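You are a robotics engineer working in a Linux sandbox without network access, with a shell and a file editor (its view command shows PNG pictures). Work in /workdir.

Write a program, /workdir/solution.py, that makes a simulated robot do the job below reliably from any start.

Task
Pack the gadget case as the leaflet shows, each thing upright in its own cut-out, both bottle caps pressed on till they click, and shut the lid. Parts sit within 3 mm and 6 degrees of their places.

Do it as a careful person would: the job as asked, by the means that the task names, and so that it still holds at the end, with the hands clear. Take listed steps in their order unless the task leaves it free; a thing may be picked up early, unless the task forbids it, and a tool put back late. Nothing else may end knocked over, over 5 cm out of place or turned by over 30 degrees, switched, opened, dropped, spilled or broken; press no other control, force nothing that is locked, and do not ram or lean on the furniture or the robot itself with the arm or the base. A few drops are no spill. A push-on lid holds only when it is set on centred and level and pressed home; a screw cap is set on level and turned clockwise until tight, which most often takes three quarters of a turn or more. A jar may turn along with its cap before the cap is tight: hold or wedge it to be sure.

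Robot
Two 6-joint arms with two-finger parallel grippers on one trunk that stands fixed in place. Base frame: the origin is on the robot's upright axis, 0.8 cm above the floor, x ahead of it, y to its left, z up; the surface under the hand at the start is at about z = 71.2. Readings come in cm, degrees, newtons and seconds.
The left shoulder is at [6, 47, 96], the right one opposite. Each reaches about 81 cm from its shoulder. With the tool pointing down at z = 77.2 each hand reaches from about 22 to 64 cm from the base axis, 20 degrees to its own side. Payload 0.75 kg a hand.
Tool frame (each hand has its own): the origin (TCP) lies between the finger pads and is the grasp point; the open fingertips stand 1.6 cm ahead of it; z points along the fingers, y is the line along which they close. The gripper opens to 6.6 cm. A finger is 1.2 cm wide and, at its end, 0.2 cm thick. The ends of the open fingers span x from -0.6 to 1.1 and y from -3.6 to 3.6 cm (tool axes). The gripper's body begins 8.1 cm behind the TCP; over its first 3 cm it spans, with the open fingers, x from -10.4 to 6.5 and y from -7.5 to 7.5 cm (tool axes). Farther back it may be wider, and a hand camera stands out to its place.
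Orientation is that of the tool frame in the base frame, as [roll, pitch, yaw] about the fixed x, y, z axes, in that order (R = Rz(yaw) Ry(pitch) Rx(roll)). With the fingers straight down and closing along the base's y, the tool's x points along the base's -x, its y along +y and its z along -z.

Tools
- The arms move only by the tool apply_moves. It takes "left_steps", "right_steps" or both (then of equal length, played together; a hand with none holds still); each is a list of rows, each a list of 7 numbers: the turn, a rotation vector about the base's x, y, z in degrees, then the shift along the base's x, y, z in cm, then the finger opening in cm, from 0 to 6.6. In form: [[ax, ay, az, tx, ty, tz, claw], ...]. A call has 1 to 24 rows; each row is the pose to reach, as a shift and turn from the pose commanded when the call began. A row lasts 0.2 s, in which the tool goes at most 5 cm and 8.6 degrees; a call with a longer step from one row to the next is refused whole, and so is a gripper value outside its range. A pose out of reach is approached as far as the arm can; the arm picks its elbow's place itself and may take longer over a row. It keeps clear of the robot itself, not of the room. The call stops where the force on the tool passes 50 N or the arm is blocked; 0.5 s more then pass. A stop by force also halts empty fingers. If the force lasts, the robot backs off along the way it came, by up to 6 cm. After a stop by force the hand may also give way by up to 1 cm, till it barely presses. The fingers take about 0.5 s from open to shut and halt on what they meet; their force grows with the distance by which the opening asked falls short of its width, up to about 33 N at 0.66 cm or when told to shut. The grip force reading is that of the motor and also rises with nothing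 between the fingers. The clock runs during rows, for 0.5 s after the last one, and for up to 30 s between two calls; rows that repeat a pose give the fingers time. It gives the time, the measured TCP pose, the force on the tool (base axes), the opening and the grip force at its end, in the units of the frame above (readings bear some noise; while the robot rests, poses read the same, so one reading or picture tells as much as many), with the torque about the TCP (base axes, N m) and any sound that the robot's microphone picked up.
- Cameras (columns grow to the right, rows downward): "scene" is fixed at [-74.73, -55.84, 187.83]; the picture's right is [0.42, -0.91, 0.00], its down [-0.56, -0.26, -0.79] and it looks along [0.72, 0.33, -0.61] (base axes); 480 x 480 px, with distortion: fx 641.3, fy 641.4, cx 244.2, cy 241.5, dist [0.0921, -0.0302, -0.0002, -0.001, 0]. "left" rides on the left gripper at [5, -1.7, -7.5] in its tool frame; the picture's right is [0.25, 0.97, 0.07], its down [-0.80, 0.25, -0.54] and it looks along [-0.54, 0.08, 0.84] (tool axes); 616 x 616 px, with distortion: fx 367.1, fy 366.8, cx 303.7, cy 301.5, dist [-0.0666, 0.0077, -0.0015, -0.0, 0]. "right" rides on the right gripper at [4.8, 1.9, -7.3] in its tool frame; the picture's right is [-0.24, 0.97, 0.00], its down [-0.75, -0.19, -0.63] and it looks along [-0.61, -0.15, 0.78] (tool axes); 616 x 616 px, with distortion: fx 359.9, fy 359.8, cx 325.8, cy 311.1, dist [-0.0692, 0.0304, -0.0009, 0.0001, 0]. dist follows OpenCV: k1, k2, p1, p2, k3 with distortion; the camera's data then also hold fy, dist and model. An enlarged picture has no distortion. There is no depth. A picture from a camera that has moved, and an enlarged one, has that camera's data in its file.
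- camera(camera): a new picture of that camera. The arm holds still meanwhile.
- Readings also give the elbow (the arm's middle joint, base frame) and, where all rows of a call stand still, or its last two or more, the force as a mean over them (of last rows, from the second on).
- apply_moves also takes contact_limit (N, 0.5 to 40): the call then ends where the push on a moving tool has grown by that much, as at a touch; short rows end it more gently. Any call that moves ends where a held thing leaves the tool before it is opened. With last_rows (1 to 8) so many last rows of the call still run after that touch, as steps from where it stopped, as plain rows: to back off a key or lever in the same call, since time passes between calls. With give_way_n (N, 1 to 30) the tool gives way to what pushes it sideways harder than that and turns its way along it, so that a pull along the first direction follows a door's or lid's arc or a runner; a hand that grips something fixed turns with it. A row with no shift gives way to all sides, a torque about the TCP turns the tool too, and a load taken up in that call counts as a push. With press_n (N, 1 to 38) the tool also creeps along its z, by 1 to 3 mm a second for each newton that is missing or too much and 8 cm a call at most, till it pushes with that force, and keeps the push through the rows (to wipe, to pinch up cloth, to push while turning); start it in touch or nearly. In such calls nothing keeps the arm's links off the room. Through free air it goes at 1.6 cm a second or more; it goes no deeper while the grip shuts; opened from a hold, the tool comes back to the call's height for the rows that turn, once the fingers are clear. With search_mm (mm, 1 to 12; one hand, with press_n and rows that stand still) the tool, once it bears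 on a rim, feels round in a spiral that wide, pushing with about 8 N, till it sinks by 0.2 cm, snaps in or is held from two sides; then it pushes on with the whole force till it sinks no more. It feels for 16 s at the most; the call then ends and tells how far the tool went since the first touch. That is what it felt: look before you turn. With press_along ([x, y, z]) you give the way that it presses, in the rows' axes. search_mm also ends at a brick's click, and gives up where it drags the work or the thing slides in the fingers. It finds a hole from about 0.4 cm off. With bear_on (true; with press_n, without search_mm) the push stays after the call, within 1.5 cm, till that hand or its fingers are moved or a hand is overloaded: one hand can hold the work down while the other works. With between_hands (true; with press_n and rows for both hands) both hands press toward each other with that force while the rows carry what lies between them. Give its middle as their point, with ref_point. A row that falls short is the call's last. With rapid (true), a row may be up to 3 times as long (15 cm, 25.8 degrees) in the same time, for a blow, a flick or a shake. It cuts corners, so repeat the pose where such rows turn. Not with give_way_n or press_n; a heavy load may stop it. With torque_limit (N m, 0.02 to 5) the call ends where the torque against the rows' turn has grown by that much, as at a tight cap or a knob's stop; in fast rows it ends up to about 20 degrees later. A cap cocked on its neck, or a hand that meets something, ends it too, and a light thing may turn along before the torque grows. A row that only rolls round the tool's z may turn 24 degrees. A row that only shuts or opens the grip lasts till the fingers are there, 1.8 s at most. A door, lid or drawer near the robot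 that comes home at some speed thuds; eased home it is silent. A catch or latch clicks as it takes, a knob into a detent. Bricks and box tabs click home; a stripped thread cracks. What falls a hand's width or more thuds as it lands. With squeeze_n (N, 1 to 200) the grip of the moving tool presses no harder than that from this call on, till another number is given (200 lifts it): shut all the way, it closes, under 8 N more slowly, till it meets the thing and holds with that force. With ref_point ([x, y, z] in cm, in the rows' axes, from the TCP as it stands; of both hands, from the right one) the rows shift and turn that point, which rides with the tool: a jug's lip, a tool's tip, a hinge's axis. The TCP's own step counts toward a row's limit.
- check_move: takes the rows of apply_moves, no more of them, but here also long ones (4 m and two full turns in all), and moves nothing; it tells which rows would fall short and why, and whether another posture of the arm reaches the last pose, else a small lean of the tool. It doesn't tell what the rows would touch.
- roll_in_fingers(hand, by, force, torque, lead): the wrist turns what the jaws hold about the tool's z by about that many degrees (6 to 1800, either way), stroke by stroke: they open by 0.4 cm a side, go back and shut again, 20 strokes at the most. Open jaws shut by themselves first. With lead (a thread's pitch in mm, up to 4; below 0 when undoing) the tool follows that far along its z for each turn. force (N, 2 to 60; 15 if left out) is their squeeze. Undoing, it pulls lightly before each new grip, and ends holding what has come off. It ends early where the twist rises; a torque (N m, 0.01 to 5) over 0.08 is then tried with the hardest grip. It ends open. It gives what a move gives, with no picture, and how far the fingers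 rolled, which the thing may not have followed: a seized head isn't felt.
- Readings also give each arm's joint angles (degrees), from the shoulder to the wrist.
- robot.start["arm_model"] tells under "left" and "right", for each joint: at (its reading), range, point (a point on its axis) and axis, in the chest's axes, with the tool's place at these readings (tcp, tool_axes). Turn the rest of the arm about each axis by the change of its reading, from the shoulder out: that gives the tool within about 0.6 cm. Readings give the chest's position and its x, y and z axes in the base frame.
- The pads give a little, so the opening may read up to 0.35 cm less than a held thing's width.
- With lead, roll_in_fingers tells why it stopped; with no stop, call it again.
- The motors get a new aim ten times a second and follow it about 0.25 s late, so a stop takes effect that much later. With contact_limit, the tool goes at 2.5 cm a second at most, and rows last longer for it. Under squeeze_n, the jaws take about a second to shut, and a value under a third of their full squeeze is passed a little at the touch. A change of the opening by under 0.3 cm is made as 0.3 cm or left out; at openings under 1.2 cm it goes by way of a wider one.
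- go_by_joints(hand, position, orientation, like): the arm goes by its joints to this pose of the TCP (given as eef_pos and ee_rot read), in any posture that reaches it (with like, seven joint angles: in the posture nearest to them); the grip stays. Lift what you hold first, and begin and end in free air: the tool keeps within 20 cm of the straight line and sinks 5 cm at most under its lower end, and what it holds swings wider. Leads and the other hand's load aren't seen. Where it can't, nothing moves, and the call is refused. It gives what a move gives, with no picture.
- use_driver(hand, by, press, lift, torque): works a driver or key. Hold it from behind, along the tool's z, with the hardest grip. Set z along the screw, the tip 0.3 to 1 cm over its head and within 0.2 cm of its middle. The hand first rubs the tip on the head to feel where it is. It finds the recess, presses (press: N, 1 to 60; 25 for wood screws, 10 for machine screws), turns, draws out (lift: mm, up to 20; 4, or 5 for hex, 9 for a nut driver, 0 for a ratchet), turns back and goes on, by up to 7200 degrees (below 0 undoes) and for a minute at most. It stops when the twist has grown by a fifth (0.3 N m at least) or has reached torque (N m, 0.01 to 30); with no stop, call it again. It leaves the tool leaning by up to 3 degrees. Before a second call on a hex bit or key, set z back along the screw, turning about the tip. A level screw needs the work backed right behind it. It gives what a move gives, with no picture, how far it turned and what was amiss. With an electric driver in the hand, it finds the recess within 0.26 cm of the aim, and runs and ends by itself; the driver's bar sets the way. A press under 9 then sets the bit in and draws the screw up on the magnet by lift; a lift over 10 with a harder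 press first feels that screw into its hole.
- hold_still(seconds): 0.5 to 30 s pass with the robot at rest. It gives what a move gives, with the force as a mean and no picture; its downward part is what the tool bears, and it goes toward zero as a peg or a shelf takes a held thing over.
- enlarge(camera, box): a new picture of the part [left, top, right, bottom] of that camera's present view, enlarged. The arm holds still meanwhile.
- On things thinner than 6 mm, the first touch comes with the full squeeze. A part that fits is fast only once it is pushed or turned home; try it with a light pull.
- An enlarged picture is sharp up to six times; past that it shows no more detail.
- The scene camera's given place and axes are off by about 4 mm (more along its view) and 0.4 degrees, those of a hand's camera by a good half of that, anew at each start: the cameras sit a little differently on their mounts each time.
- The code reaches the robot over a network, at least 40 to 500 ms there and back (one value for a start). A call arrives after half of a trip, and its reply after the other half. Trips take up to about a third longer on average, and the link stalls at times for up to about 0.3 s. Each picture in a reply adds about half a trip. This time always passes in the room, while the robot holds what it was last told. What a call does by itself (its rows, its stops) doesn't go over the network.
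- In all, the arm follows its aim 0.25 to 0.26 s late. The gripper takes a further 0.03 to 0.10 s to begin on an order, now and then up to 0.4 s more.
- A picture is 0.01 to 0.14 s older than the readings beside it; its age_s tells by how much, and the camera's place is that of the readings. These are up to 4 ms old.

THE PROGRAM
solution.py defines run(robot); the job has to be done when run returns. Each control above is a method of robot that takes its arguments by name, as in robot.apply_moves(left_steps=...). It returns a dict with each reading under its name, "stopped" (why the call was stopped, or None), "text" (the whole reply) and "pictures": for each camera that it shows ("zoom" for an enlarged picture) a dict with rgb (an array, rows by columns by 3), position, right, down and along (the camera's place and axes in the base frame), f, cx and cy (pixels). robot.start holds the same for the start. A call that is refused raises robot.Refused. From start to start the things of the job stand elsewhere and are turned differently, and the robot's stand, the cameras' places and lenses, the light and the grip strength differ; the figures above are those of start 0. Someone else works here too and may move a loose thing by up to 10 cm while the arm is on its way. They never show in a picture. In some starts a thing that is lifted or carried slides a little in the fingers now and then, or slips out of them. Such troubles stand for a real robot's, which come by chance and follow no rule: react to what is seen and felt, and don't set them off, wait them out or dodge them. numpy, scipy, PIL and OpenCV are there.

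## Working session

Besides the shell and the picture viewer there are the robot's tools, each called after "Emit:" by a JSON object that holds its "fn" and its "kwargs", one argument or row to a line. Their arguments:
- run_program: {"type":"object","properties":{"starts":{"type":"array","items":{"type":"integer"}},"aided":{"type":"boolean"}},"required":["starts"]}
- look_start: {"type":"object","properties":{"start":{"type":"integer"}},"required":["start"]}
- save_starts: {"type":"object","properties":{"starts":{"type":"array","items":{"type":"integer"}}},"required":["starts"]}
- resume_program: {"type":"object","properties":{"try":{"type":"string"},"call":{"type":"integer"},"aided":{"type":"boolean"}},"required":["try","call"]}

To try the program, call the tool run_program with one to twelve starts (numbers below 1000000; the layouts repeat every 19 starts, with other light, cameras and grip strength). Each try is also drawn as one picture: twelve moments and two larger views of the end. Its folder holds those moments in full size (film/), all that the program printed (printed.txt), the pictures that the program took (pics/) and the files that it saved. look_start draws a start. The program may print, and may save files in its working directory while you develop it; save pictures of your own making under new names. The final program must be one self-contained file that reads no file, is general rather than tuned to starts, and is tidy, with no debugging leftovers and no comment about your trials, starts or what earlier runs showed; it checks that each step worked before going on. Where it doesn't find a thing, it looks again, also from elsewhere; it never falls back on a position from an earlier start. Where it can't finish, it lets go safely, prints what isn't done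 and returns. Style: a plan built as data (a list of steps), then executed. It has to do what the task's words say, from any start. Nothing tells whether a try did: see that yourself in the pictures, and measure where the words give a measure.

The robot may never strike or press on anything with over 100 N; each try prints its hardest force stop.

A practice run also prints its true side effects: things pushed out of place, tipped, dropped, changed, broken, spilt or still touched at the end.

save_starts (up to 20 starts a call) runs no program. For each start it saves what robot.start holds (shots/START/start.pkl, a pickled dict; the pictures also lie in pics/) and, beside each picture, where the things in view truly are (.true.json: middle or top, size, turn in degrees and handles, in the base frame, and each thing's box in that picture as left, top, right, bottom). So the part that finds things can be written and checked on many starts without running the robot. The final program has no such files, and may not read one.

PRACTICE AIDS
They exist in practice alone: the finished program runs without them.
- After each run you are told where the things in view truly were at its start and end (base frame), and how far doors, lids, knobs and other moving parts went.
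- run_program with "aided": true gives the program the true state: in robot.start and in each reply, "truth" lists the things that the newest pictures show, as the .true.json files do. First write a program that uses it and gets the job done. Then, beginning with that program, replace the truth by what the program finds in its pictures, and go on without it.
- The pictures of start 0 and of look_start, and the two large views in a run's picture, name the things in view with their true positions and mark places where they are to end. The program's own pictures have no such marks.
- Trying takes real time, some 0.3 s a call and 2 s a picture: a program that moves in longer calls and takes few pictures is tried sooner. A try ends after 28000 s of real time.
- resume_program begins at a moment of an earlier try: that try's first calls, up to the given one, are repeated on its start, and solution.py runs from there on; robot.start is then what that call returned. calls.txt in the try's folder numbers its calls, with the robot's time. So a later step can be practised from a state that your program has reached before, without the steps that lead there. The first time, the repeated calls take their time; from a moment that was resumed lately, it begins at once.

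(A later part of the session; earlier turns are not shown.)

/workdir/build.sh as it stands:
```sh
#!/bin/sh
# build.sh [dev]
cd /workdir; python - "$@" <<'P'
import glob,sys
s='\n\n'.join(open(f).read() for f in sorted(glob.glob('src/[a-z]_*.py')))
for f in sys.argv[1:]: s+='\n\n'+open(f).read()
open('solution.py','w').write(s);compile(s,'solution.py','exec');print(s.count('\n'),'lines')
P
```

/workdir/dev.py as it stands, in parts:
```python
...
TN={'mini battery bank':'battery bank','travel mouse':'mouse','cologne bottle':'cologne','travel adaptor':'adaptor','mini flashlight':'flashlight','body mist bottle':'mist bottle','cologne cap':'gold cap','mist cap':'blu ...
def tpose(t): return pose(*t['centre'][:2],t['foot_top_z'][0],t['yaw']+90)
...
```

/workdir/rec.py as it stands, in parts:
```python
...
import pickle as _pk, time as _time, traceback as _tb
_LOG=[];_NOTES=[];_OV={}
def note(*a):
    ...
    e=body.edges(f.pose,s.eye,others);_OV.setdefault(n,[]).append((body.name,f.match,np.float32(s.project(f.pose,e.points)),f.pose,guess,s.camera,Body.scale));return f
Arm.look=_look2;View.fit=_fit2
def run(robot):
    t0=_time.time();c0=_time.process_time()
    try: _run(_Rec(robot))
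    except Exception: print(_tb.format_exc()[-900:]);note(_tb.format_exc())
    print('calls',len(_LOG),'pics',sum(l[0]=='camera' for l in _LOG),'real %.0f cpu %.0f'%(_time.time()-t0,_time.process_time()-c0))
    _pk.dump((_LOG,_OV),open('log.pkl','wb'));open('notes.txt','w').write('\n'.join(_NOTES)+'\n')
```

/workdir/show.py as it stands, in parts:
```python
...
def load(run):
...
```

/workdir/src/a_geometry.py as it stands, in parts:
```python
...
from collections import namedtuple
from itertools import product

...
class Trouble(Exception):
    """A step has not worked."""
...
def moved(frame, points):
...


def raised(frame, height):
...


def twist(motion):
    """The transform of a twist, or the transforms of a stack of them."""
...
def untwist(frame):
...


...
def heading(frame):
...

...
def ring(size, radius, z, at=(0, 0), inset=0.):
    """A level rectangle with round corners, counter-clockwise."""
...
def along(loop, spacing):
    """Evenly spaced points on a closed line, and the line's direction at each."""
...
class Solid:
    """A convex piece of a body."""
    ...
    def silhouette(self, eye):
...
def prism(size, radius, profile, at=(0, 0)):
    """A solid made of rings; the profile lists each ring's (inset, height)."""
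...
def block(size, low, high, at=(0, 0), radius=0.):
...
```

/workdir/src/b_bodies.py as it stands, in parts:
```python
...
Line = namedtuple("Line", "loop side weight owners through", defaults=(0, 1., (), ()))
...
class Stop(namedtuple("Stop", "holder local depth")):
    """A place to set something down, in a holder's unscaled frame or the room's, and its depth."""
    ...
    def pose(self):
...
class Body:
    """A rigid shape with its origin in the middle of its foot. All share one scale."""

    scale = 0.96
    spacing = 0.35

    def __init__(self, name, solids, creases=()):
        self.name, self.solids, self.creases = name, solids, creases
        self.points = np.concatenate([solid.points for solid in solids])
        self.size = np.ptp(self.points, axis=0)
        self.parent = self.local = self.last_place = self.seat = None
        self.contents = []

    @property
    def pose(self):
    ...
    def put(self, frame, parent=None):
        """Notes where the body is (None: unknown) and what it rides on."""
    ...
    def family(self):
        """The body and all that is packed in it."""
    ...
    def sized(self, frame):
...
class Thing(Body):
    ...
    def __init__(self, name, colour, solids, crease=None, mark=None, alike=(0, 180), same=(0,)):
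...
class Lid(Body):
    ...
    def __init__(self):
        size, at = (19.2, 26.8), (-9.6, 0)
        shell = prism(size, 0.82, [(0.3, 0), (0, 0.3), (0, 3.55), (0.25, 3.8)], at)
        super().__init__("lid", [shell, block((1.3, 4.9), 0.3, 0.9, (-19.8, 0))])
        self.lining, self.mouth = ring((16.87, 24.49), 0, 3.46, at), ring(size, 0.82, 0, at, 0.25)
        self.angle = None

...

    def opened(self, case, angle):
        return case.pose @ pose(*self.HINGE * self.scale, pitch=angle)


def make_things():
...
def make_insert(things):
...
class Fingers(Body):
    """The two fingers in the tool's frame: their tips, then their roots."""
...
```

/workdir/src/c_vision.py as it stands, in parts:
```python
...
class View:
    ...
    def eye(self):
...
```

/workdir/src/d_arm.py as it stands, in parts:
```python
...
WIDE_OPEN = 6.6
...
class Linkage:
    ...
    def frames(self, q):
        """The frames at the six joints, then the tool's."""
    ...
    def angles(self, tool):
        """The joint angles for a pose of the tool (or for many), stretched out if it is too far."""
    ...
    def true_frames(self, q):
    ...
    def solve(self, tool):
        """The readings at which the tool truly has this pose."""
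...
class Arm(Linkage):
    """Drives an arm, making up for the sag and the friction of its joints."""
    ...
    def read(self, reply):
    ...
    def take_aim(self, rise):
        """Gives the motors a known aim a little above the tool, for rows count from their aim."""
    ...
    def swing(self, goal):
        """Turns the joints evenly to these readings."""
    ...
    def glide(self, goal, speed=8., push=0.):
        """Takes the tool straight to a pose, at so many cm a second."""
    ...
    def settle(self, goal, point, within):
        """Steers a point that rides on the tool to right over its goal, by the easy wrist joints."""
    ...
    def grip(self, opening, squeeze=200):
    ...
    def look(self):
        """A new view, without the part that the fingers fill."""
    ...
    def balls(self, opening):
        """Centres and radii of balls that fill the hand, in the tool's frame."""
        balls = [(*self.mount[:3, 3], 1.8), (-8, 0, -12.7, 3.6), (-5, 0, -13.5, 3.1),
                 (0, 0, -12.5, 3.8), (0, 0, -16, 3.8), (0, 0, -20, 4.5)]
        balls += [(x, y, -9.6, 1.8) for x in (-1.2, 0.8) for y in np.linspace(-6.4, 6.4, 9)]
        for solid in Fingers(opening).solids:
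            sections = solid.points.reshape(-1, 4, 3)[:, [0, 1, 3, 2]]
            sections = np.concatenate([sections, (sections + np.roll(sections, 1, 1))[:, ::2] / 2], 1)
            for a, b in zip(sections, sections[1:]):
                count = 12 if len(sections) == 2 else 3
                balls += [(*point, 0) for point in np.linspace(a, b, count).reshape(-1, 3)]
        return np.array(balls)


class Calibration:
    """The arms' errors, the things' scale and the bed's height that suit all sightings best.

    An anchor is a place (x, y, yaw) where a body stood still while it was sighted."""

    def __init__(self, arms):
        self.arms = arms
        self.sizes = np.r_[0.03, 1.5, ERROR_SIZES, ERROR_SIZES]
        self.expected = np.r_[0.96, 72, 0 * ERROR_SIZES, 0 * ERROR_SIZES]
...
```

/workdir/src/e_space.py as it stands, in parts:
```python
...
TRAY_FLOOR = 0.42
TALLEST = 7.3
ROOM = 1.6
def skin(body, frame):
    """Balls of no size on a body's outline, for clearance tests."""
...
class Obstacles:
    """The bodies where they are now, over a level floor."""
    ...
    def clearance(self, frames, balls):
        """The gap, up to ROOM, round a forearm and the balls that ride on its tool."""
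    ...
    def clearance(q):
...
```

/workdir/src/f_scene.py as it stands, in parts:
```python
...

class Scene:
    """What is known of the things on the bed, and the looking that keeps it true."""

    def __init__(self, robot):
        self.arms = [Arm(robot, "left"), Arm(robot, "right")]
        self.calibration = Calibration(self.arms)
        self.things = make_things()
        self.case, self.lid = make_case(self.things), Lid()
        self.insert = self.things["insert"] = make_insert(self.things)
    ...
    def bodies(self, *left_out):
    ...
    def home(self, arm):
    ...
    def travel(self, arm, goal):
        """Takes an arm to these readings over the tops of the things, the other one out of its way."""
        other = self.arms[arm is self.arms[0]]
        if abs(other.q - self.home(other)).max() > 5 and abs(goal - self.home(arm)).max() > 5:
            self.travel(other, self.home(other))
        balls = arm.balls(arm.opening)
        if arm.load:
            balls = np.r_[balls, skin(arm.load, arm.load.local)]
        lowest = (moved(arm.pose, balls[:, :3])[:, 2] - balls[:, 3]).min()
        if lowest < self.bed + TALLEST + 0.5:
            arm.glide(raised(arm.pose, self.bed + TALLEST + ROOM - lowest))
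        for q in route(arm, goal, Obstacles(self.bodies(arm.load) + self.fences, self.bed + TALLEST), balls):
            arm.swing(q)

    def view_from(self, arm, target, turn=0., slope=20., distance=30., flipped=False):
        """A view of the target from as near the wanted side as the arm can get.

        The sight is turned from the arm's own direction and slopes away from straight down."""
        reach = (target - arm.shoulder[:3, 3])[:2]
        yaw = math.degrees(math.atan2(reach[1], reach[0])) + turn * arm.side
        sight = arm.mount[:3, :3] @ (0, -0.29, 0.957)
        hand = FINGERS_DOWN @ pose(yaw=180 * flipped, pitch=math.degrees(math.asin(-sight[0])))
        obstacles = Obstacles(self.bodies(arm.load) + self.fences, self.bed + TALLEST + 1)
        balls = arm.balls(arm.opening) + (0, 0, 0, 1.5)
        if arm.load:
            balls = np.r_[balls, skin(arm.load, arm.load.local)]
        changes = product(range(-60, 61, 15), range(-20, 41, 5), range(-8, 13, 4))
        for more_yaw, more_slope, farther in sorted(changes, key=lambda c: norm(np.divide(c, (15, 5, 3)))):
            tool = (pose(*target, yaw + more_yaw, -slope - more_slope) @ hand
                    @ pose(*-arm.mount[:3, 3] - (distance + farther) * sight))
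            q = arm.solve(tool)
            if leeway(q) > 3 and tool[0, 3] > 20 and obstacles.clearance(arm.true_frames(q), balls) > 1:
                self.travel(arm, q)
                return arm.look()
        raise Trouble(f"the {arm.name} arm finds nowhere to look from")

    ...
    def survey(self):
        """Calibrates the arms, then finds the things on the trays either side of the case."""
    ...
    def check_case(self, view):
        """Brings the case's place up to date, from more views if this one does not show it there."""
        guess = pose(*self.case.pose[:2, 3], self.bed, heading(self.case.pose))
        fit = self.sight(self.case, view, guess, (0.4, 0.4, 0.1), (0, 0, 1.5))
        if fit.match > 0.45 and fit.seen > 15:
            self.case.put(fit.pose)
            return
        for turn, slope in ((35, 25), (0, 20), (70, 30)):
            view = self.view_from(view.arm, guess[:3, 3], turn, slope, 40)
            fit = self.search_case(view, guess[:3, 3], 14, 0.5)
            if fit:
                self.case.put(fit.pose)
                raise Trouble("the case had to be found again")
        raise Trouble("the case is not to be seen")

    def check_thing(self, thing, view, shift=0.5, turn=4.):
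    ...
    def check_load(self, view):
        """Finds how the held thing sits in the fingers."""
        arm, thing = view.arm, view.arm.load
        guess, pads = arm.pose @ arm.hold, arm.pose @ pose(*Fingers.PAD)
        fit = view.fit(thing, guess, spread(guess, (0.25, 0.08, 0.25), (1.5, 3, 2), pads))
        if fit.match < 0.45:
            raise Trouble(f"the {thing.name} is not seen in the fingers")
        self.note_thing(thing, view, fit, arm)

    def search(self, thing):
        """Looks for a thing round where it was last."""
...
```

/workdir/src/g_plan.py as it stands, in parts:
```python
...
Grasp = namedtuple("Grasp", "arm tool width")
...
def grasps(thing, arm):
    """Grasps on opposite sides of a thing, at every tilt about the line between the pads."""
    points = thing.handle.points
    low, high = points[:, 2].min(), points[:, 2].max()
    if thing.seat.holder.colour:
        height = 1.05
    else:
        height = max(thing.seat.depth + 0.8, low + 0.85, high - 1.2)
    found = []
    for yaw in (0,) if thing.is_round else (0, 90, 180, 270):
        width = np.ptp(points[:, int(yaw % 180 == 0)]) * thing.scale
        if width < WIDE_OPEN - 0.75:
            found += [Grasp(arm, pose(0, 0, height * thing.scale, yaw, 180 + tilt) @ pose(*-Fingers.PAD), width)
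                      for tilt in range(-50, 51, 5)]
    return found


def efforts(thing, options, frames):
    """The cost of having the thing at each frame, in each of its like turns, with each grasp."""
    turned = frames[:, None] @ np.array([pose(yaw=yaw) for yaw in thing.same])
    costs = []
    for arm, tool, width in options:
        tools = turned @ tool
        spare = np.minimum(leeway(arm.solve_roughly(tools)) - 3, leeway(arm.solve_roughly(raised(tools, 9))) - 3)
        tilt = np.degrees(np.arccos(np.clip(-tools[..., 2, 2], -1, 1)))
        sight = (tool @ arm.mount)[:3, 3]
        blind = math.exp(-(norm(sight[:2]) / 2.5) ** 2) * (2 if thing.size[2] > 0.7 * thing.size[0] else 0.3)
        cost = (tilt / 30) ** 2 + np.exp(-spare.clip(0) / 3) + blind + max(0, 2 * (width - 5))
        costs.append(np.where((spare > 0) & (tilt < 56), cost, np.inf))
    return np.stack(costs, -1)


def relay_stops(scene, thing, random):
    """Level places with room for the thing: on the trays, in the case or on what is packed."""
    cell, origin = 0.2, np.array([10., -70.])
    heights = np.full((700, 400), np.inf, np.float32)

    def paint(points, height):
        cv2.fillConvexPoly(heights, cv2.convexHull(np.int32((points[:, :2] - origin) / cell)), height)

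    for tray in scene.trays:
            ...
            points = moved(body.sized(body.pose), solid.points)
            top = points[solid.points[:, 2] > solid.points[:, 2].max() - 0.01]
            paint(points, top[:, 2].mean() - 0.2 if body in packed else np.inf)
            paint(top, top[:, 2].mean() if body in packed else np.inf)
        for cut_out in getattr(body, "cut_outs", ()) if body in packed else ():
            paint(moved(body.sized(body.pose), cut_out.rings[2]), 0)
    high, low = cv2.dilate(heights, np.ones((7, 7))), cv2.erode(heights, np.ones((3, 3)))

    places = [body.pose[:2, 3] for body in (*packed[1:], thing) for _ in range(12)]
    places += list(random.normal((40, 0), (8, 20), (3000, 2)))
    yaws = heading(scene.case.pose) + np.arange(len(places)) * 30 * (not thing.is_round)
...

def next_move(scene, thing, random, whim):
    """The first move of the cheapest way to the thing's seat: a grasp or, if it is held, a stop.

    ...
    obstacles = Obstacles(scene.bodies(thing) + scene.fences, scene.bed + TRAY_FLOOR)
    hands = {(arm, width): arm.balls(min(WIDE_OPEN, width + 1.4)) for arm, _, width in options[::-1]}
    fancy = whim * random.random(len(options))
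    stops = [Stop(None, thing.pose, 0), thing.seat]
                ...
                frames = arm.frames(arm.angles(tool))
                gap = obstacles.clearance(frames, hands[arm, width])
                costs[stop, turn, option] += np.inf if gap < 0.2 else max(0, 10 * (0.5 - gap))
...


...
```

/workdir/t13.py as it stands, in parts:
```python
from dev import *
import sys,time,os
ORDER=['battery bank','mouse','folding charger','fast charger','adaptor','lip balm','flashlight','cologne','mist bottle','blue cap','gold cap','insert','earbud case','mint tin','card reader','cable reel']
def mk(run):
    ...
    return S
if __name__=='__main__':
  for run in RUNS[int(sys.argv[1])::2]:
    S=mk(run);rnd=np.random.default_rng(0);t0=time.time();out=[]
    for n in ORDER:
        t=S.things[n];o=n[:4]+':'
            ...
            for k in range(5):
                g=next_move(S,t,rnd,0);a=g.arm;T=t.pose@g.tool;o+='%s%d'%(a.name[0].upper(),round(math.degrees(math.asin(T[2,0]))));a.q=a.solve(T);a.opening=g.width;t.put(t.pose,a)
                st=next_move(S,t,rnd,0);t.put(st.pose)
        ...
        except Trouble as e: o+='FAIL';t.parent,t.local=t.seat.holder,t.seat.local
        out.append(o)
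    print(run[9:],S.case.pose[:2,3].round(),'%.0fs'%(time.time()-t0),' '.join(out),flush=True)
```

```bash
cd /workdir && python - <<'E'
p='src/b_bodies.py';s=open(p).read()
a=s.index("        shell = prism(size, 0.82");b=s.index("    def opened")
s=s[:a]+'''        self.hull = prism(size, 0.82, [(0.3, 0), (0, 0.3), (0, 3.55), (0.25, 3.8)], at)
        self.tab = block((1.3, 4.9), 0.3, 0.9, (-19.8, 0))
        walls = [block((0.34, 26), 0.1, 3.5, (x, 0)) for x in (-0.2, -19)]
        walls += [block((18.4, 0.34), 0.1, 3.5, (-9.6, y)) for y in (-13.2, 13.2)]
        super().__init__("lid", [self.tab, block((18.7, 26.3), 3.5, 3.8, at)] + walls)
        self.lining, self.mouth = ring((16.87, 24.49), 0, 3.46, at), ring(size, 0.82, 0, at, 0.25)
        self.angle = None

    def lines(self, eye):
        return [Line(self.hull.silhouette(eye), 1, 0.5, self.solids[1:]),
                Line(self.tab.silhouette(eye), 0, 1., [self.tab]),
                Line(self.lining[::-1], -1, 1., self.solids if eye[2] < 0 else (), [Solid(self.mouth)])]

'''+s[b:]
open(p,'w').write(s)
p='src/g_plan.py';s=open(p).read()
a=s.index("    places = [body.pose");b=s.index("def next_move")
s=s[:a]+'''    places = [(*body.pose[:2, 3], heading(body.pose) + yaw)
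              for body in (*packed[1:], thing) for yaw in range(0, 360, 30)]
    places = np.r_[places, random.normal((42, 0, 0), (8, 18, 360), (20000, 3))]
    outline = along(ring(thing.size, thing.size[0] * thing.is_round, 0), 0.1 * thing.size[:2].max())[0]
    foot = np.concatenate([outline[:, :2] * share for share in np.linspace(thing.scale, 0.2, 6)])
    spots = (places[:, :2] - origin) @ (1, 1j) + np.outer(foot @ (1, 1j), np.exp(1j * np.radians(places[:, 2])))
    cells = np.int32(spots.imag / cell).clip(0, 699), np.int32(spots.real / cell).clip(0, 399)
    rest, bearing = high[cells].max(0), low[cells]
    sole = (abs(foot) > 0.4).all(1) & (thing.is_round | (abs(foot) < thing.size[:2] / 2 - 0.4).all(1))
    firm = np.all([bearing[sole & (np.sign(foot) == signs).all(1)].max(0) > rest - 0.05
                   for signs in product((1, -1), repeat=2)], 0) & (rest > 0)
    stops = []
    for (x, y, yaw), z in zip(places[firm][:1200], rest[firm]):
        local = inv(scene.case.pose) @ pose(x, y, z, yaw)
        local[:3, 3] /= Body.scale
        stops.append(Stop(scene.case, local, 0.) if z > scene.bed + 1 else Stop(None, pose(x, y, z, yaw), 0.3))
    return stops[:300] if thing.is_round else stops


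'''+s[b:]
s=s.replace("    hands = {(arm, width): arm.balls(min(WIDE_OPEN, width + 1.4)) for arm, _, width in options[::-1]}\n","    hands = {(arm, width): [arm.balls(min(WIDE_OPEN, width + more)) for more in (1.4, 0.5)]\n             for arm, width in {(grasp.arm, grasp.width) for grasp in options}}\n")
s=s.replace("hands[arm, width])","hands[arm, width][int(stop == 1)])")
open(p,'w').write(s)
E
sed -i "s/'adaptor','lip balm','flashlight','cologne','mist bottle'/'mist bottle','adaptor','cologne','flashlight','lip balm'/" t13.py
export OMP_NUM_THREADS=1 OPENBLAS_NUM_THREADS=1; (timeout 550 python t13.py 0 & timeout 550 python t13.py 1; wait) 2>&1 | tail -20
```

```text
3 [ 41. -10.] 5s batt:R0 mous:L-30cR0 fold:L-5cR0 fast:L0cR0 mist:L-5cR0 adap:L-5cR0 colo:R-9 flas:L-5cR0 lip :R-4 blue:R-5 gold:R-10 inse:R0 earb:L10 mint:L0cR0 card:R0 cabl:L-35
0 [51.  6.] 6s batt:R-25cL0 mous:L-30cL-5cL15 fold:L0 fast:L5 mist:L-5cR-45 adap:R-25cL-25 colo:L-15 flas:L-30 lip :R-25cL-15 blue:R-15 gold:R-25cL-15 inse:R-30 earb:L-20 mint:L-20 card:R0cL-15 cabl:L5
1 [44.  2.] 3s batt:R5cL0 mous:L5cR0 fold:L0 fast:L5 mist:L-5cR5 adap:R-35 colo:L0 flas:L-19 lip :R-35 blue:R-5 gold:R-5cL-5 inse:R5 earb:L0 mint:L20 card:R20 cabl:L5
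4 [47.  4.] 5s batt:R-10cL0 mous:L-10cR-5 fold:L0 fast:L5 mist:L-5cR-15 adap:R-10cL-20 colo:L-5 flas:L-24 lip :R-10cL-10 blue:R-10 gold:R-10cL-5 inse:R-15 earb:L0 mint:L-25 card:R0cL-5 cabl:L-10
5 [46.  1.] 3s batt:R5cL-5 mous:L-10cR0 fold:L0 fast:L10 mist:L-5cR-15 adap:R-30 colo:L-10 flas:L-30 lip :R-35 blue:R-5 gold:R-5cL-10 inse:R-10 earb:L0 mint:L-30 card:R20 cabl:L-10
6 [51.  3.] 6s batt:R-25cL0 mous:L-10cR15 fold:L5 fast:L10 mist:L-10cR-20 adap:R-15cL-30 colo:L-10 flas:L-35 lip :R-15cL-20 blue:R-15 gold:R-15cL-15 inse:R5tR20 earb:L-15 mint:L30 card:R5cL-25 cabl:L10
8 [52. -7.] 7s batt:R-10cL-30tL-20 mous:L15tL-40FAIL fold:L15cR-20 fast:L5tL10cR-15 mist:L-10cR-15 adap:R-25 colo:L-30 flas:L-9cR-15 lip :R-30 blue:R-10 gold:R-40 inse:R-5 earb:L-25 mint:L-10cR15 card:R-10 cabl:L10cR-20
10 [47. -9.] 5s batt:R-10 mous:FAIL fold:L5cR10 fast:L-5cR-5 mist:L-5cR-5 adap:R-10 colo:L-25 flas:L-4cR-5 lip :R-15 blue:R0 gold:R-25 inse:R0 earb:L-20 mint:L5cR5 card:R0 cabl:L5cR5
11 [49.  9.] 4s batt:R-25cL0 mous:L-20 fold:L0 fast:L0 mist:L-35 adap:R-25cL-10 colo:L0 flas:L-15 lip :R-25cL-5 blue:R-30 gold:R-25cL-5 inse:R-15tR-45 earb:L0 mint:L-15 card:R-15cL-15 cabl:L-5
13 [47.  0.] 3s batt:R-15cL0 mous:L-15cR0 fold:L-5 fast:L-15 mist:L-5cR-10 adap:L40 colo:L-10 flas:R-15 lip :R-35 blue:R-5 gold:R-5cL-10 inse:R-10 earb:L5 mint:L-35 card:R30 cabl:L-15
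18 [46. 13.] 4s batt:L-46cL0 mous:L-10 fold:L0 fast:L0 mist:L-20 adap:L0 colo:L0 flas:R-5tL-25 lip :R-5tL-25 blue:R-25tL-30 gold:R-25cL0 inse:FAIL earb:L0 mint:L-10 card:R-20cL10 cabl:L0
16 [46.  5.] 5s batt:R-10cL0 mous:L0cR-5 fold:L0 fast:L-5 mist:L-5cR-15 adap:L-15 colo:R-10cL-5 flas:L-19 lip :R-10cL-5 blue:R-15 gold:R-10cL-5 inse:R-5tR15 earb:L0 mint:L-20 card:R-5cL15 cabl:L-5
```

```bash
cd /workdir && ls shots/0 shots/0/pics; python - <<'E'
from dev import *
th=make_things();th['insert']=make_insert(th)
for k in range(20):
    T={}
    for f in glob.glob(f'shots/{k}/pics/*.true.json'):
        J=json.load(open(f));J=J['things'] if isinstance(J,dict) else J
        T.update({TN.get(t['name'],t['name']):t for t in J})
    C=tpose(T['case']);s=T['case']['size'][0]/26.8;Body.scale=s
    P=np.concatenate([moved(th[n].sized(tpose(t)),th[n].points) for n,t in T.items() if n in th]);L=P[P[:,1]>C[1,3]];R=P[P[:,1]<C[1,3]]
    oth=[(n,t['centre'][:2]) for n,t in T.items() if n not in th and 'centre' in t and n!='case' and 'tray' not in n and 'lid' not in n and t['centre'][0]<C[0,3]+15 and abs(t['centre'][1]-C[1,3])<25]
    print(k,C[:2,3],round(heading(C)),'front %.0f'%(C[0,3]-9.6*s),'L %.0f R %.0f'%(L[:,0].min(),R[:,0].min()),'missing',[n[:4] for n in th if n not in T],oth)
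E
```

```text
shots/0:
pics
start.pkl

shots/0/pics:
000_left.json
000_left.png
000_left.true.json
000_right.json
000_right.png
000_right.true.json
000_scene.json
000_scene.png
000_scene.true.json
0 [50.7  5.5] -16 front 41 L 45 R 27 missing ['blue'] []
1 [42.9  2. ] 3 front 34 L 29 R 32 missing ['flas'] []
2 [46.3  5.3] 5 front 37 L 28 R 40 missing ['blue'] []
3 [41.2 -9.6] 7 front 32 L 35 R 28 missing ['blue'] []
4 [47.3  3.5] 0 front 38 L 36 R 32 missing ['blue'] []
5 [46.3  1.4] -7 front 37 L 35 R 34 missing ['blue'] []
6 [50.   2.8] -8 front 41 L 42 R 40 missing ['blue'] []
7 [45.8  6.9] -15 front 36 L 40 R 33 missing ['blue'] []
8 [51.8 -7.1] 1 front 43 L 37 R 40 missing ['blue'] []
9 [46.5  5.9] 13 front 37 L 31 R 39 missing ['blue'] []
10 [46.1 -8.2] -4 front 37 L 36 R 38 missing ['blue'] []
11 [48.6  9.9] 11 front 40 L 29 R 39 missing ['blue'] []
12 [48.8 -1.5] 0 front 40 L 35 R 32 missing ['blue'] []
13 [47.1  0. ] -4 front 38 L 36 R 30 missing ['blue'] []
14 [42.8  0.6] 12 front 34 L 32 R 29 missing ['blue'] []
15 [47.8  0.9] -5 front 38 L 34 R 28 missing ['blue'] []
16 [44.8  5.4] 5 front 35 L 28 R 35 missing ['blue'] []
17 [45.8  4.1] 2 front 37 L 28 R 37 missing ['blue'] []
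18 [46.4 12.2] 28 front 37 L 24 R 43 missing ['blue'] []
19 [50.7  5.5] -16 front 41 L 45 R 27 missing ['blue'] []
```

```bash
cd /workdir && python - <<'E'
p='src/g_plan.py';s=open(p).read()
a=s.index("def relay_stops");b=s.index("def next_move")
s=s[:a]+'''def height_map(scene, thing, cell):
    """Heights over the case's foot, in its unscaled frame; infinite where nothing may be put."""
    middle = int(60 / cell)
    heights = np.full((2 * middle, 2 * middle), np.inf, np.float32)
    back, packed = inv(scene.case.sized(scene.case.pose)), scene.case.family()

    def paint(points, height):
        cv2.fillConvexPoly(heights, cv2.convexHull(np.int32(points[:, :2] / cell + middle + 0.5)), height)

    for tray in scene.trays:
        paint(moved(back, tray), TRAY_FLOOR)
    heights = cv2.erode(heights, np.ones((9, 9)))
    paint(scene.case.hull.points, -1)
    for body in sorted(scene.bodies(thing), key=lambda body: body.pose[2, 3]):
        frame = back @ body.sized(body.pose)
        for solid in body.solids:
            top = moved(frame, solid.points[solid.points[:, 2] > solid.points[:, 2].max() - 0.01])
            height = top[:, 2].mean() if body in packed else np.inf
            paint(moved(frame, solid.points), height - 0.1)
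            paint(top, height)
        for cut_out in body.cut_outs if body in packed else ():
            paint(moved(frame, cut_out.rings[2]), -1)
    return heights


def relay_stops(scene, thing):
    """Level places that bear the thing and have room for it: on the trays, in or on the case."""
    cell = 0.2
    heights = height_map(scene, thing, cell)
    highest = cv2.dilate(heights, cv2.getStructuringElement(cv2.MORPH_ELLIPSE, (7, 7)))
    places = [(*(inv(scene.case.sized(scene.case.pose)) @ body.pose)[:2, 3],
               heading(inv(scene.case.pose) @ body.pose) + yaw)
              for body in (*scene.case.family()[1:], thing) for yaw in range(0, 360, 45)]
    places += [(x, y, yaw // 15 % 24 * 15) for x, y, yaw in
               np.random.default_rng(0).normal((-5, 0, 0), (6, 18, 360), (40000, 3)) if abs(y) < 42]
    ways, margin = np.exp(1j * np.radians(np.arange(0, 360, 15))), min(1., 0.28 * thing.size[:2].min())

    @cache
    def footprint(yaw):
        outline = moved(pose(yaw=yaw), ring(thing.size, thing.size[0] * thing.is_round, 0))[:, :2] / cell
        area = np.zeros((161, 161), np.uint8)
        for share, value in ((1, 1), (1 - 0.5 / thing.size[:2].min(), 2)):
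            cv2.fillConvexPoly(area, np.int32(share * outline + 80.5), value)
        rows, columns = np.array(np.nonzero(area)) - 80
        sole = area[area > 0] == 2
        return (rows * len(heights) + columns, sole,
                cell * (np.outer(columns, ways.real) + np.outer(rows, ways.imag)))

    stops = []
    for x, y, yaw in places:
        cells, sole, spans = footprint(yaw)
        cells = cells + round((y + 60) / cell) * len(heights) + round((x + 60) / cell)
        rest = highest.take(cells).max()
        if 0 < rest < 6 and spans[sole & (heights.take(cells) > rest - 0.05)].max(0, initial=0).min() > margin:
            stop = Stop(scene.case, pose(x, y, rest, yaw), 0.)
            stops.append(stop if rest > 1 else Stop(None, stop.pose, 0.3))
    return stops[:400 if thing.is_round else 2500]


'''+s[b:]
s=s.replace("relay_stops(scene, thing, random)","relay_stops(scene, thing)")
open(p,'w').write(s)
p='src/a_geometry.py';s=open(p).read()
s=s.replace("from itertools","from functools import cache\nfrom itertools");open(p,'w').write(s)
p='src/b_bodies.py';s=open(p).read()
s=s.replace("    spacing = 0.35\n","    spacing = 0.35\n    cut_outs = ()\n");open(p,'w').write(s)
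s=open('t13.py').read()
s=s.replace("for n in ORDER:","for n in ORDER[:2][::1 if S.case.pose[1,3]>0 else -1]+ORDER[2:]:").replace("RUNS[int(sys.argv[1])::2]","list(range(19))[int(sys.argv[1])::2]").replace("S=mk(run)","S=mk2(run)").replace("run[9:]","run").replace("n[:4]","n[:3]").replace("round(math.degrees(math.asin(T[2,0])))","round(math.degrees(math.asin(T[2,0])))")
s=s.replace("if __name__",'''def mk2(k):
    T={}
    for f in glob.glob(f'shots/{k}/pics/*.true.json'):
        J=json.load(open(f));J=J['things'] if isinstance(J,dict) else J
        T.update({TN.get(t['name'],t['name']):t for t in J})
    S=Scene(type('R',(),dict(start=pickle.load(open(f'shots/{k}/start.pkl','rb')))));C=tpose(T['case']);Body.scale=T['case']['size'][0]/26.8;S.calibration.values[1]=C[2,3];S.case.put(C);S.lid.put(S.lid.opened(S.case,105),S.case)
    for n,t in S.things.items(): t.put(tpose(T[n]) if n in T else pose(0,-60)@C)
    for sd in(1,-1): S.trays.append(np.concatenate([moved(t.sized(t.pose),t.points) for n,t in S.things.items() if n in T and (t.pose-C)[1,3]*sd>0]))
    S.absent=[n for n in S.things if n not in T];return S
if __name__''').replace("        out.append(o)","        if n not in S.absent and ('FAIL' in o or len(re.findall('[LR]',o))>2 or re.search('[45]\\\\d',o) or n[:3] in 'bat mou ins'): out.append(o)").replace("import sys,","import re,sys,")
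open('t13.py','w').write(s)
E
export OMP_NUM_THREADS=1 OPENBLAS_NUM_THREADS=1; (timeout 550 python t13.py 0 & timeout 550 python t13.py 1; wait) 2>&1 | sort -n | tail -20
```

```text
0 [51.  6.] 15s bat:R-20cL-5 mou:L-30cR-15 mis:L-5cR-45 ada:R0tL-40 ins:R-30
1 [43.  2.] 7s bat:R-5cL0 mou:L5cR0 ins:R5
2 [46.  5.] 12s bat:R-10cL5 mou:L10cR5 ins:R-10tR-20
3 [ 41. -10.] 13s mou:L-5cR0 bat:R0 ins:R0
4 [47.  4.] 12s bat:R-15cL0 mou:L15cR0 ins:R-15
5 [46.  1.] 7s bat:R10cL0 mou:L-10cR0 ins:R-10
6 [50.  3.] 13s bat:R15cL5 mou:L-20cR-5 ins:R5tR-20
7 [46.  7.] 8s bat:R5cL0 mou:L-10 ins:R20
8 [52. -7.] 13s mou:L-30cR5 bat:R-20cL-20 ins:R0 cab:L0tR-45
9 [46.  6.] 8s bat:R10cL0 mou:L15cR0 mis:L-40 ins:R-20tR20
10 [46. -8.] 8s mou:FAIL bat:R5 ins:R0
11 [49. 10.] 10s bat:R-20cL5 mou:L15 ins:FAIL
12 [49. -2.] 10s mou:L-15cR0 bat:R-15cL0 ins:R5
13 [47.  0.] 7s mou:L10cR0 bat:R10cL0 ada:L40 ins:R5
14 [43.  1.] 5s bat:R5cL0 mou:L-5cR0 ins:R0
15 [48.  1.] 9s bat:R-15cL0 mou:L15cR0 ins:R10
16 [45.  5.] 10s bat:R-10cL0 mou:L-20 ins:R-15
17 [46.  4.] 10s bat:R10cL0 mou:L-10cR-5 ins:R-15
18 [46. 12.] 10s bat:R25cL-5 mou:L15 ins:FAIL
```

```bash
cd /workdir && cat > t14.py <<'E'
from t13 import *
import dev
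for k,n in((10,'mouse'),(11,'insert'),(18,'insert')):
    S=mk2(k)
    if n=='insert':
        for m in ORDER[:11]: t=S.things[m];t.parent,t.local=t.seat.holder,t.seat.local
    t=S.things[n];op=[g for a in S.arms for g in grasps(t,a)];st=[Stop(None,t.pose,0),t.seat]+relay_stops(S,t);c=efforts(t,op,np.array([s.pose for s in st])).min(1)
    nm=lambda i:op[i].arm.name[0]+'%d/%d'%(i%(len(op)//2)//21,i%21*5-50)
    print(k,n,t.pose[:2,3],round(heading(t.pose)),len(st),sum(s.holder is not None for s in st))
    for j in(0,1): print('  ',' '.join(nm(i) for i in np.nonzero(c[j]<99)[0] if i%21%2==0))
    ok=(c<99).reshape(len(st),2,-1).any(2);print('  both',ok.all(1).sum(),ok.sum(0),[(s.local[:3,3].round(1).tolist(),round(heading(s.local))) for s,o in zip(st,ok) if o.all()][:4])
E
python t14.py
```

```text
10 mouse [55.7 33.1] -178 308 306
   l0/-20 l0/-10 l0/0 l0/10 l0/20 l0/30 l0/40 l0/50 l1/-50 l1/-40 l1/-30 l1/-20 l1/-10 l1/0 l1/10
   r0/-50 r0/-40 r0/-30 r0/-20 r0/-10 r0/0 r0/10 r0/20 r0/30 r1/-30 r1/-20 r1/-10 r1/0 r1/10 r1/20 r1/30 r1/40 r1/50
  both 221 [223 306] [([-4.4, 5.3, 1.6], 75), ([-4.2, 4.7, 1.6], -105), ([-3.6, 4.6, 1.6], -105), ([-3.2, 2.4, 1.6], -90)]
11 insert [ 62.  -18.2] -170 4 1
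   r0/20 r0/30 r0/40 r0/50 r2/-50 r2/-40 r2/-30 r2/-20
   l0/-50 l0/-40 l0/-30 l0/-20 l0/-10 l0/0 l0/10 l0/20 l1/-10 l1/0 l1/10 l1/20 l1/30 l1/40 l1/50 l2/-20 l2/-10 l2/0 l2/10 l2/20 l2/30 l2/40 l2/50 l3/-50 l3/-40 l3/-30 l3/-20 l3/-10 l3/0 l3/10
  both 0 [1 3] []
18 insert [ 62.1 -11.8] -142 7 1
   r0/40 r2/-40 r2/-30
   l0/-50 l0/-40 l0/-30 l0/-20 l0/-10 l0/0 l0/10 l0/20 l0/30 l0/40 l1/-20 l1/-10 l1/0 l1/10 l1/20 l1/30 l1/40 l1/50 l2/-40 l2/-30 l2/-20 l2/-10 l2/0 l2/10 l2/20 l2/30 l2/40 l2/50 l3/-50 l3/-40 l3/-30 l3/-20 l3/-10 l3/0 l3/10 l3/20 r0/-50 r0/-40 r2/40 r2/50
  both 1 [1 7] [([-4.2, 0.0, 3.6], 0)]
```

```bash
cd /workdir && python - <<'E'
p='src/g_plan.py';s=open(p).read()
s=s.replace('in its unscaled frame; infinite where nothing may be put."""','in its unscaled frame; negative where nothing may rest."""')
s=s.replace("np.inf, np.float32)","-2, np.float32)")
s=s.replace("""    heights = cv2.erode(heights, np.ones((9, 9)))
    paint(scene.case.hull.points, -1)
""","""    heights = widened(heights, (0.4 + 0.12 * thing.size[:2].max()) / cell)
""")
s=s.replace("""            height = top[:, 2].mean() if body in packed else np.inf
            paint(moved(frame, solid.points), height - 0.1)
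            paint(top, height)
""","""            height = top[:, 2].mean() if body in packed else -1 - top[:, 2].max()
            paint(moved(frame, solid.points), -abs(height))
            paint(top, height)
""")
s=s.replace("    highest = cv2.dilate(heights, cv2.getStructuringElement(cv2.MORPH_ELLIPSE, (7, 7)))","    highest = widened(abs(heights), 0.6 / cell)")
s=s.replace("def height_map(","""def widened(image, radius):
    return cv2.dilate(image, cv2.getStructuringElement(cv2.MORPH_ELLIPSE, (2 * round(radius) + 1,) * 2))


def height_map(""")
open(p,'w').write(s)
E
cat >> t14.py <<'E'
    O=Obstacles(S.bodies(t),S.bed+.42)
    if n=='mouse': print([round(O.clearance(g.arm.frames(g.arm.angles(raised(t.pose@g.tool,.5))),g.arm.balls(g.width+1.4)),1).item() for g in op[:42:2]],[(m,(inv(t.pose)@b.pose)[:2,3]) for m,b in S.things.items() if norm((b.pose-t.pose)[:2,3])<9])
E
python t14.py | grep -v '^   [lr]'
```

```text
10 mouse [55.7 33.1] -178 589 584
  both 400 [412 577] [([-8.6, -10.3, 4.8], 135), ([-8.6, -12.1, 4.8], 105), ([-4.4, 5.3, 1.6], 75), ([-4.2, 4.7, 1.6], -105)]
[-0.1, -0.1, -0.1, -0.2, -0.2, -0.3, -0.3, -0.2, -0.2, -0.2, -0.3, -0.2, -0.2, -0.3, -0.3, -0.3, -0.2, -0.2, -0.2, 0.1, -0.2] [('mouse', array([0., 0.])), ('cologne', array([0.292, 5.493]))]
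11 insert [ 62.  -18.2] -170 1953 1842
  both 1319 [1847 1425] [([-5.3, 1.6, 4.8], 180), ([-6.2, -7.9, 4.8], 180), ([-6.3, -9.5, 4.8], 15), ([-5.9, -11.4, 4.8], 15)]
18 insert [ 62.1 -11.8] -142 2038 1842
  both 1463 [1842 1659] [([-4.2, 0.0, 3.6], 0), ([-5.3, 1.6, 4.8], 180), ([-6.2, -7.9, 4.8], 180), ([-7.8, 10.6, 4.8], 120)]
```

```bash
cd /workdir && python - <<'E'
p='src/g_plan.py';s=open(p).read()
a=s.index("    found = []\n    for yaw in");b=s.index("def efforts")
s=s[:a]+'''    found = []
    for yaw in (0,) if thing.is_round else (0, 90, 180, 270):
        length, width, _ = np.ptp(moved(pose(yaw=yaw), points), axis=0) * thing.scale
        shifts = (-0.2 * length, 0, 0.2 * length) if length > 5 else (0,)
        found += [Grasp(arm, pose(0, 0, height * thing.scale, yaw) @ pose(shift, pitch=180 + tilt)
                        @ pose(*-Fingers.PAD), width)
                  for shift in shifts for tilt in range(-50, 51, 5) if width < WIDE_OPEN - 0.75]
    return found


'''+s[b:]
s=s.replace("+ blind + max(0, 2 * (width - 5))","+ blind + max(0, 2 * (width - 5)) + 0.5 * norm(moved(tool, Fingers.PAD)[:2])").replace("(1.4, 0.5)","(1.2, 0.5)").replace("else 2500]","else 1200]")
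open(p,'w').write(s)
E
export OMP_NUM_THREADS=1 OPENBLAS_NUM_THREADS=1; (timeout 550 python t13.py 0 & timeout 550 python t13.py 1; wait) 2>&1 | sort -n | tail -20
```

```text
0 [51.  6.] 15s bat:R0cL-5 mou:L-30cL15 mis:L-5cR-45 ada:R0tL-40 ins:R-30
1 [43.  2.] 8s bat:R5cL0 mou:L5cR0 ins:R5
2 [46.  5.] 13s bat:R-10cL5 mou:L-10cR-5 ins:R-10cL0
3 [ 41. -10.] 12s mou:L0cR0 bat:R0 ins:R0
4 [47.  4.] 14s bat:R-15cL0 mou:L10cR0 ins:R-15
5 [46.  1.] 8s bat:R-10cL0 mou:L-15cR0 ins:R-10
6 [50.  3.] 18s bat:R-15cL5 mou:L-15cR0 ins:R5cL-10
7 [46.  7.] 9s bat:R0cL0 mou:L0 ins:R20
8 [52. -7.] 18s mou:L-5cR-10 bat:R-20 ins:R0 cab:L0tR-45
9 [46.  6.] 13s bat:R10cL0 mou:L10cR0 mis:L-40 ins:R-20cL0
10 [46. -8.] 11s mou:L30cR0 bat:R5 ins:R0
11 [49. 10.] 16s bat:R-5cL5 mou:L15 ins:R-15cL0
12 [49. -2.] 12s mou:L-20cR0 bat:R-20cL0 ins:R5
13 [47.  0.] 10s mou:L10cR0 bat:R10cL0 ada:L40 ins:R5
14 [43.  1.] 7s bat:R5cL0 mou:L-5cR0 ins:R0
15 [48.  1.] 12s bat:R-15cL0 mou:L-20cR0 ins:R10
16 [45.  5.] 14s bat:R5cL0 mou:L-20 ins:R-15
17 [46.  4.] 13s bat:R-10cL0 mou:L-10cR0 ins:R-15
18 [46. 12.] 15s bat:R10cL5 mou:L15 ins:R-25cL0
```

```bash
cd /workdir && cat > src/h_job.py <<'E'
# ---------------------------------------------------------------- handling the things

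class Packer:
    """Carries out the steps of the plan."""

    def __init__(self, robot):
        self.scene = Scene(robot)
        self.random = np.random.default_rng(0)

    def look_round(self):
        scene = self.scene
        for arm in scene.arms:
            arm.take_aim(max(2, 100 - arm.reading[2, 3]))
        for arm in scene.arms:
            arm.swing(scene.home(arm))
        scene.survey()

    def perch(self, arm, tool):
        """Goes to above a pose of the tool, just over the tops of the things, and looks."""
        rise = max(3, self.scene.bed + TALLEST + ROOM - arm.lowest(tool))
        self.scene.travel(arm, arm.solve(raised(tool, rise)))
        return arm.look()

    def pick_up(self, thing, grasp):
        scene, arm = self.scene, grasp.arm
        arm.claw = min(WIDE_OPEN, grasp.width + 1.3)
        planned = thing.pose @ grasp.tool

        def aim(view, doubt):
            if scene.check_thing(thing, view, doubt).match < SURE:
                thing.put(None)
                raise Trouble(f"the {thing.name} is not where it was")
            miss = untwist(inv(planned) @ thing.pose @ grasp.tool)
            if norm(miss[3:]) > 0.3 and not thing.is_round:
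                raise Trouble(f"the {thing.name} lies another way round")
            return thing.pose @ grasp.tool

        goal = aim(self.perch(arm, planned), 0.5)
        top = moved(thing.sized(thing.pose), thing.handle.points)[:, 2].max()
        arm.glide(raised(goal, top + 0.9 - arm.lowest(goal)))
        goal = aim(arm.look(), 0.2)
        arm.settle(raised(goal, (arm.pose - goal)[2, 3]), Fingers.PAD, 0.3)
        arm.glide(goal, 4)
        arm.settle(goal, Fingers.PAD, 0.25)
        arm.grip(0)
        if not -0.6 < arm.opening - grasp.width < 0.2:
            arm.grip(grasp.width + 1.3)
            raise Trouble(f"the fingers did not close on the {thing.name}")
        arm.load, arm.hold = thing, inv(arm.pose) @ thing.pose
        off = untwist(arm.hold @ grasp.tool @ pose(*Fingers.PAD)) - np.r_[Fingers.PAD, 0, 0, 0]
        arm.hold = pose(*Fingers.PAD) @ twist(off * (1, 0, 1, 0, 1, 0)) @ inv(grasp.tool @ pose(*Fingers.PAD))
        thing.put(arm.pose @ arm.hold, arm)

    def set_down(self, thing, stop):
        scene, arm = self.scene, thing.parent
        is_seat = stop.depth > 0.5

        def goal(rise=0.):
            return raised(stop.pose @ inv(thing.local), rise)

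        view = self.perch(arm, goal())
        scene.check_load(view)
        if stop.holder:
            scene.check_case(view)
        hover = stop.depth * Body.scale + 0.7
        arm.glide(goal(hover), 5)
        view = arm.look()
        scene.check_load(view)
        if stop.holder:
            scene.check_case(view)
        arm.settle(goal(hover), thing.local[:3, 3], 0.12 if is_seat else 0.3)
        arm.glide(goal(-0.1), 2.5, 3 if is_seat else 1)
        high = (thing.pose - stop.pose)[2, 3]
        if high > 0.5:
            arm.glide(goal(hover))
            raise Trouble(f"the {thing.name} stays {high:.1f} cm too high")
        if stop.holder and stop.holder.colour:
            for push in (10, 20, 30):
                if "click" in arm.glide(goal(-0.1), 2.5, push):
                    break
            arm.glide(goal(), 2.5, 1)
        arm.grip(arm.opening + 0.8)
        arm.load = None
        thing.put(stop.pose, stop.holder)
        arm.glide(raised(arm.pose, max(4, scene.bed + TALLEST + ROOM - arm.lowest(arm.pose))), 6)
        view = arm.look()
        if stop.holder:
            scene.check_case(view)
        if scene.check_thing(thing, view, 0.3).match < SURE:
            thing.put(None)
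            raise Trouble(f"the {thing.name} is not where it was put")
        off = inv(stop.pose) @ thing.pose
        if is_seat and norm(off[:3, 3]) < 0.3:
            thing.local = thing.seat.local

    def pack(self, name):
        scene, thing, troubles = self.scene, self.scene.things[name], []
        for _ in range(16):
            try:
                if thing.local is None:
                    scene.search(thing)
                move = next_move(scene, thing, self.random, 0.4 * len(troubles))
                (self.pick_up if isinstance(move, Grasp) else self.set_down)(thing, move)
                if thing.is_packed:
                    return
            except Trouble as trouble:
                troubles.append(trouble)
                if len(troubles) > 2:
                    break
        raise Trouble(troubles[-1] if troubles else "it does not stay in its place")
E
cat > src/z_run.py <<'E'
def run(robot):
    packer = Packer(robot)
    packer.look_round()
    first = ["battery bank", "mouse"][::1 if packer.scene.case.pose[1, 3] > 0 else -1]
    for name in first + ["folding charger", "fast charger", "mist bottle", "adaptor", "cologne", "flashlight", "lip balm",
                         "blue cap", "gold cap", "insert", "earbud case", "mint tin", "card reader", "cable reel"]:
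        packer.pack(name)
E
python - <<'E'
p='src/d_arm.py';s=open(p).read()
s=s.replace('''        return np.array(balls)
''','''        return np.array(balls)

    def bulk(self):
        """The balls of the hand as it is now, with those of its load."""
        balls = self.balls(self.opening)
        return np.r_[balls, skin(self.load, self.load.local)] if self.load else balls

    def lowest(self, tool):
        balls = self.bulk()
        return (moved(tool, balls[:, :3])[:, 2] - balls[:, 3]).min()
''')
open(p,'w').write(s)
p='src/f_scene.py';s=open(p).read()
s=s.replace('''        balls = arm.balls(arm.opening)
        if arm.load:
            balls = np.r_[balls, skin(arm.load, arm.load.local)]
        lowest = (moved(arm.pose, balls[:, :3])[:, 2] - balls[:, 3]).min()
''','''        balls, lowest = arm.bulk(), arm.lowest(arm.pose)
''')
s=s.replace('''        balls = arm.balls(arm.opening) + (0, 0, 0, 1.5)
        if arm.load:
            balls = np.r_[balls, skin(arm.load, arm.load.local)]
''','''        balls = arm.bulk() + (0, 0, 0, 1.5)
''')
s=s.replace("class Scene:","SURE = 0.42\n\n\nclass Scene:").replace("fit.match > 0.45","fit.match > SURE").replace("fit.match < 0.45","fit.match < SURE")
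open(p,'w').write(s)
s=open('rec.py').read()
s=s.replace("Arm.look=_look2;",'''def _wrap(cls,name,before=None,after=None):
    f=getattr(cls,name)
    def g(*a,**k):
        if before: before(*a,**k)
        r=f(*a,**k)
        if after: after(r,*a,**k)
        return r
    setattr(cls,name,g)
import sys as _sys
def _followed(r,a,path,push=0,insist=False):
    W=a.true_frames(path[-1])[6];p=a.load.local[:3,3] if a.load else Fingers.TIP;R=_LOG[-1][2]
    note(' ',_sys._getframe(2).f_code.co_name,a.name[0],'miss',moved(a.pose,p)-moved(W,p),np.degrees(untwist(a.pose@inv(W))[3:]).round(1),'F',np.round(R[a.name+'_wrist_force']),'w',a.opening,*(['push',push] if push else []))
_wrap(Arm,'follow',after=_followed)
_wrap(Arm,'grip',after=lambda r,a,*x,**k:note('  grip',a.claw,'->',a.opening,_LOG[-1][2][a.name+'_grasp_force']))
_wrap(Packer,'pick_up',before=lambda s,t,g:note('PICK',t.name,g.arm.name,t.pose[:3,3],'w',g.width,'tool z',(t.pose@g.tool)[:3,2],'x',(t.pose@g.tool)[:3,0]))
_wrap(Packer,'set_down',before=lambda s,t,st:note('PUT',t.name,st.holder and st.holder.name,st.local[:3,3],round(heading(st.local)),'depth',st.depth))
def _checkpoint(s,name=''):
    arms=s.scene.arms;r=arms[0].robot
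    for a in arms: a.robot=None
    _STATES[len(_LOG)-1]=(name,_pk.dumps((Body.scale,s.scene.calibration.values,[(a.mount,a.errors,a.aim,a.claw) for a in arms],s.scene.trays,s.scene.lid.angle,{b.name:(b.pose,b.is_packed) for b in s.scene.bodies()})))
    for a in arms: a.robot=r
    note('STEP',name)
_STATES={};_TROUBLES=[]
_wrap(Packer,'pack',before=_checkpoint)
def _trouble(s,*a): Exception.__init__(s,*a);note('TROUBLE',*a);_TROUBLES.append('%d %s'%(len(_LOG)-1,a[0]))
Trouble.__init__=_trouble
Arm.look=_look2;''')
s=s.replace("    except Exception: print(_tb.format_exc()[-900:])","    except Trouble: pass\n    except Exception: print(_tb.format_exc()[-600:])").replace("    print('calls'","    print(' | '.join(_TROUBLES)[:700]);_pk.dump(_STATES,open('states.pkl','wb'))\n    print('calls'")
s=s.replace("_LOG=[];","np.set_printoptions(suppress=True);_LOG=[];")
open('rec.py','w').write(s)
E
./build.sh rec.py
```

```text
1605 lines
```

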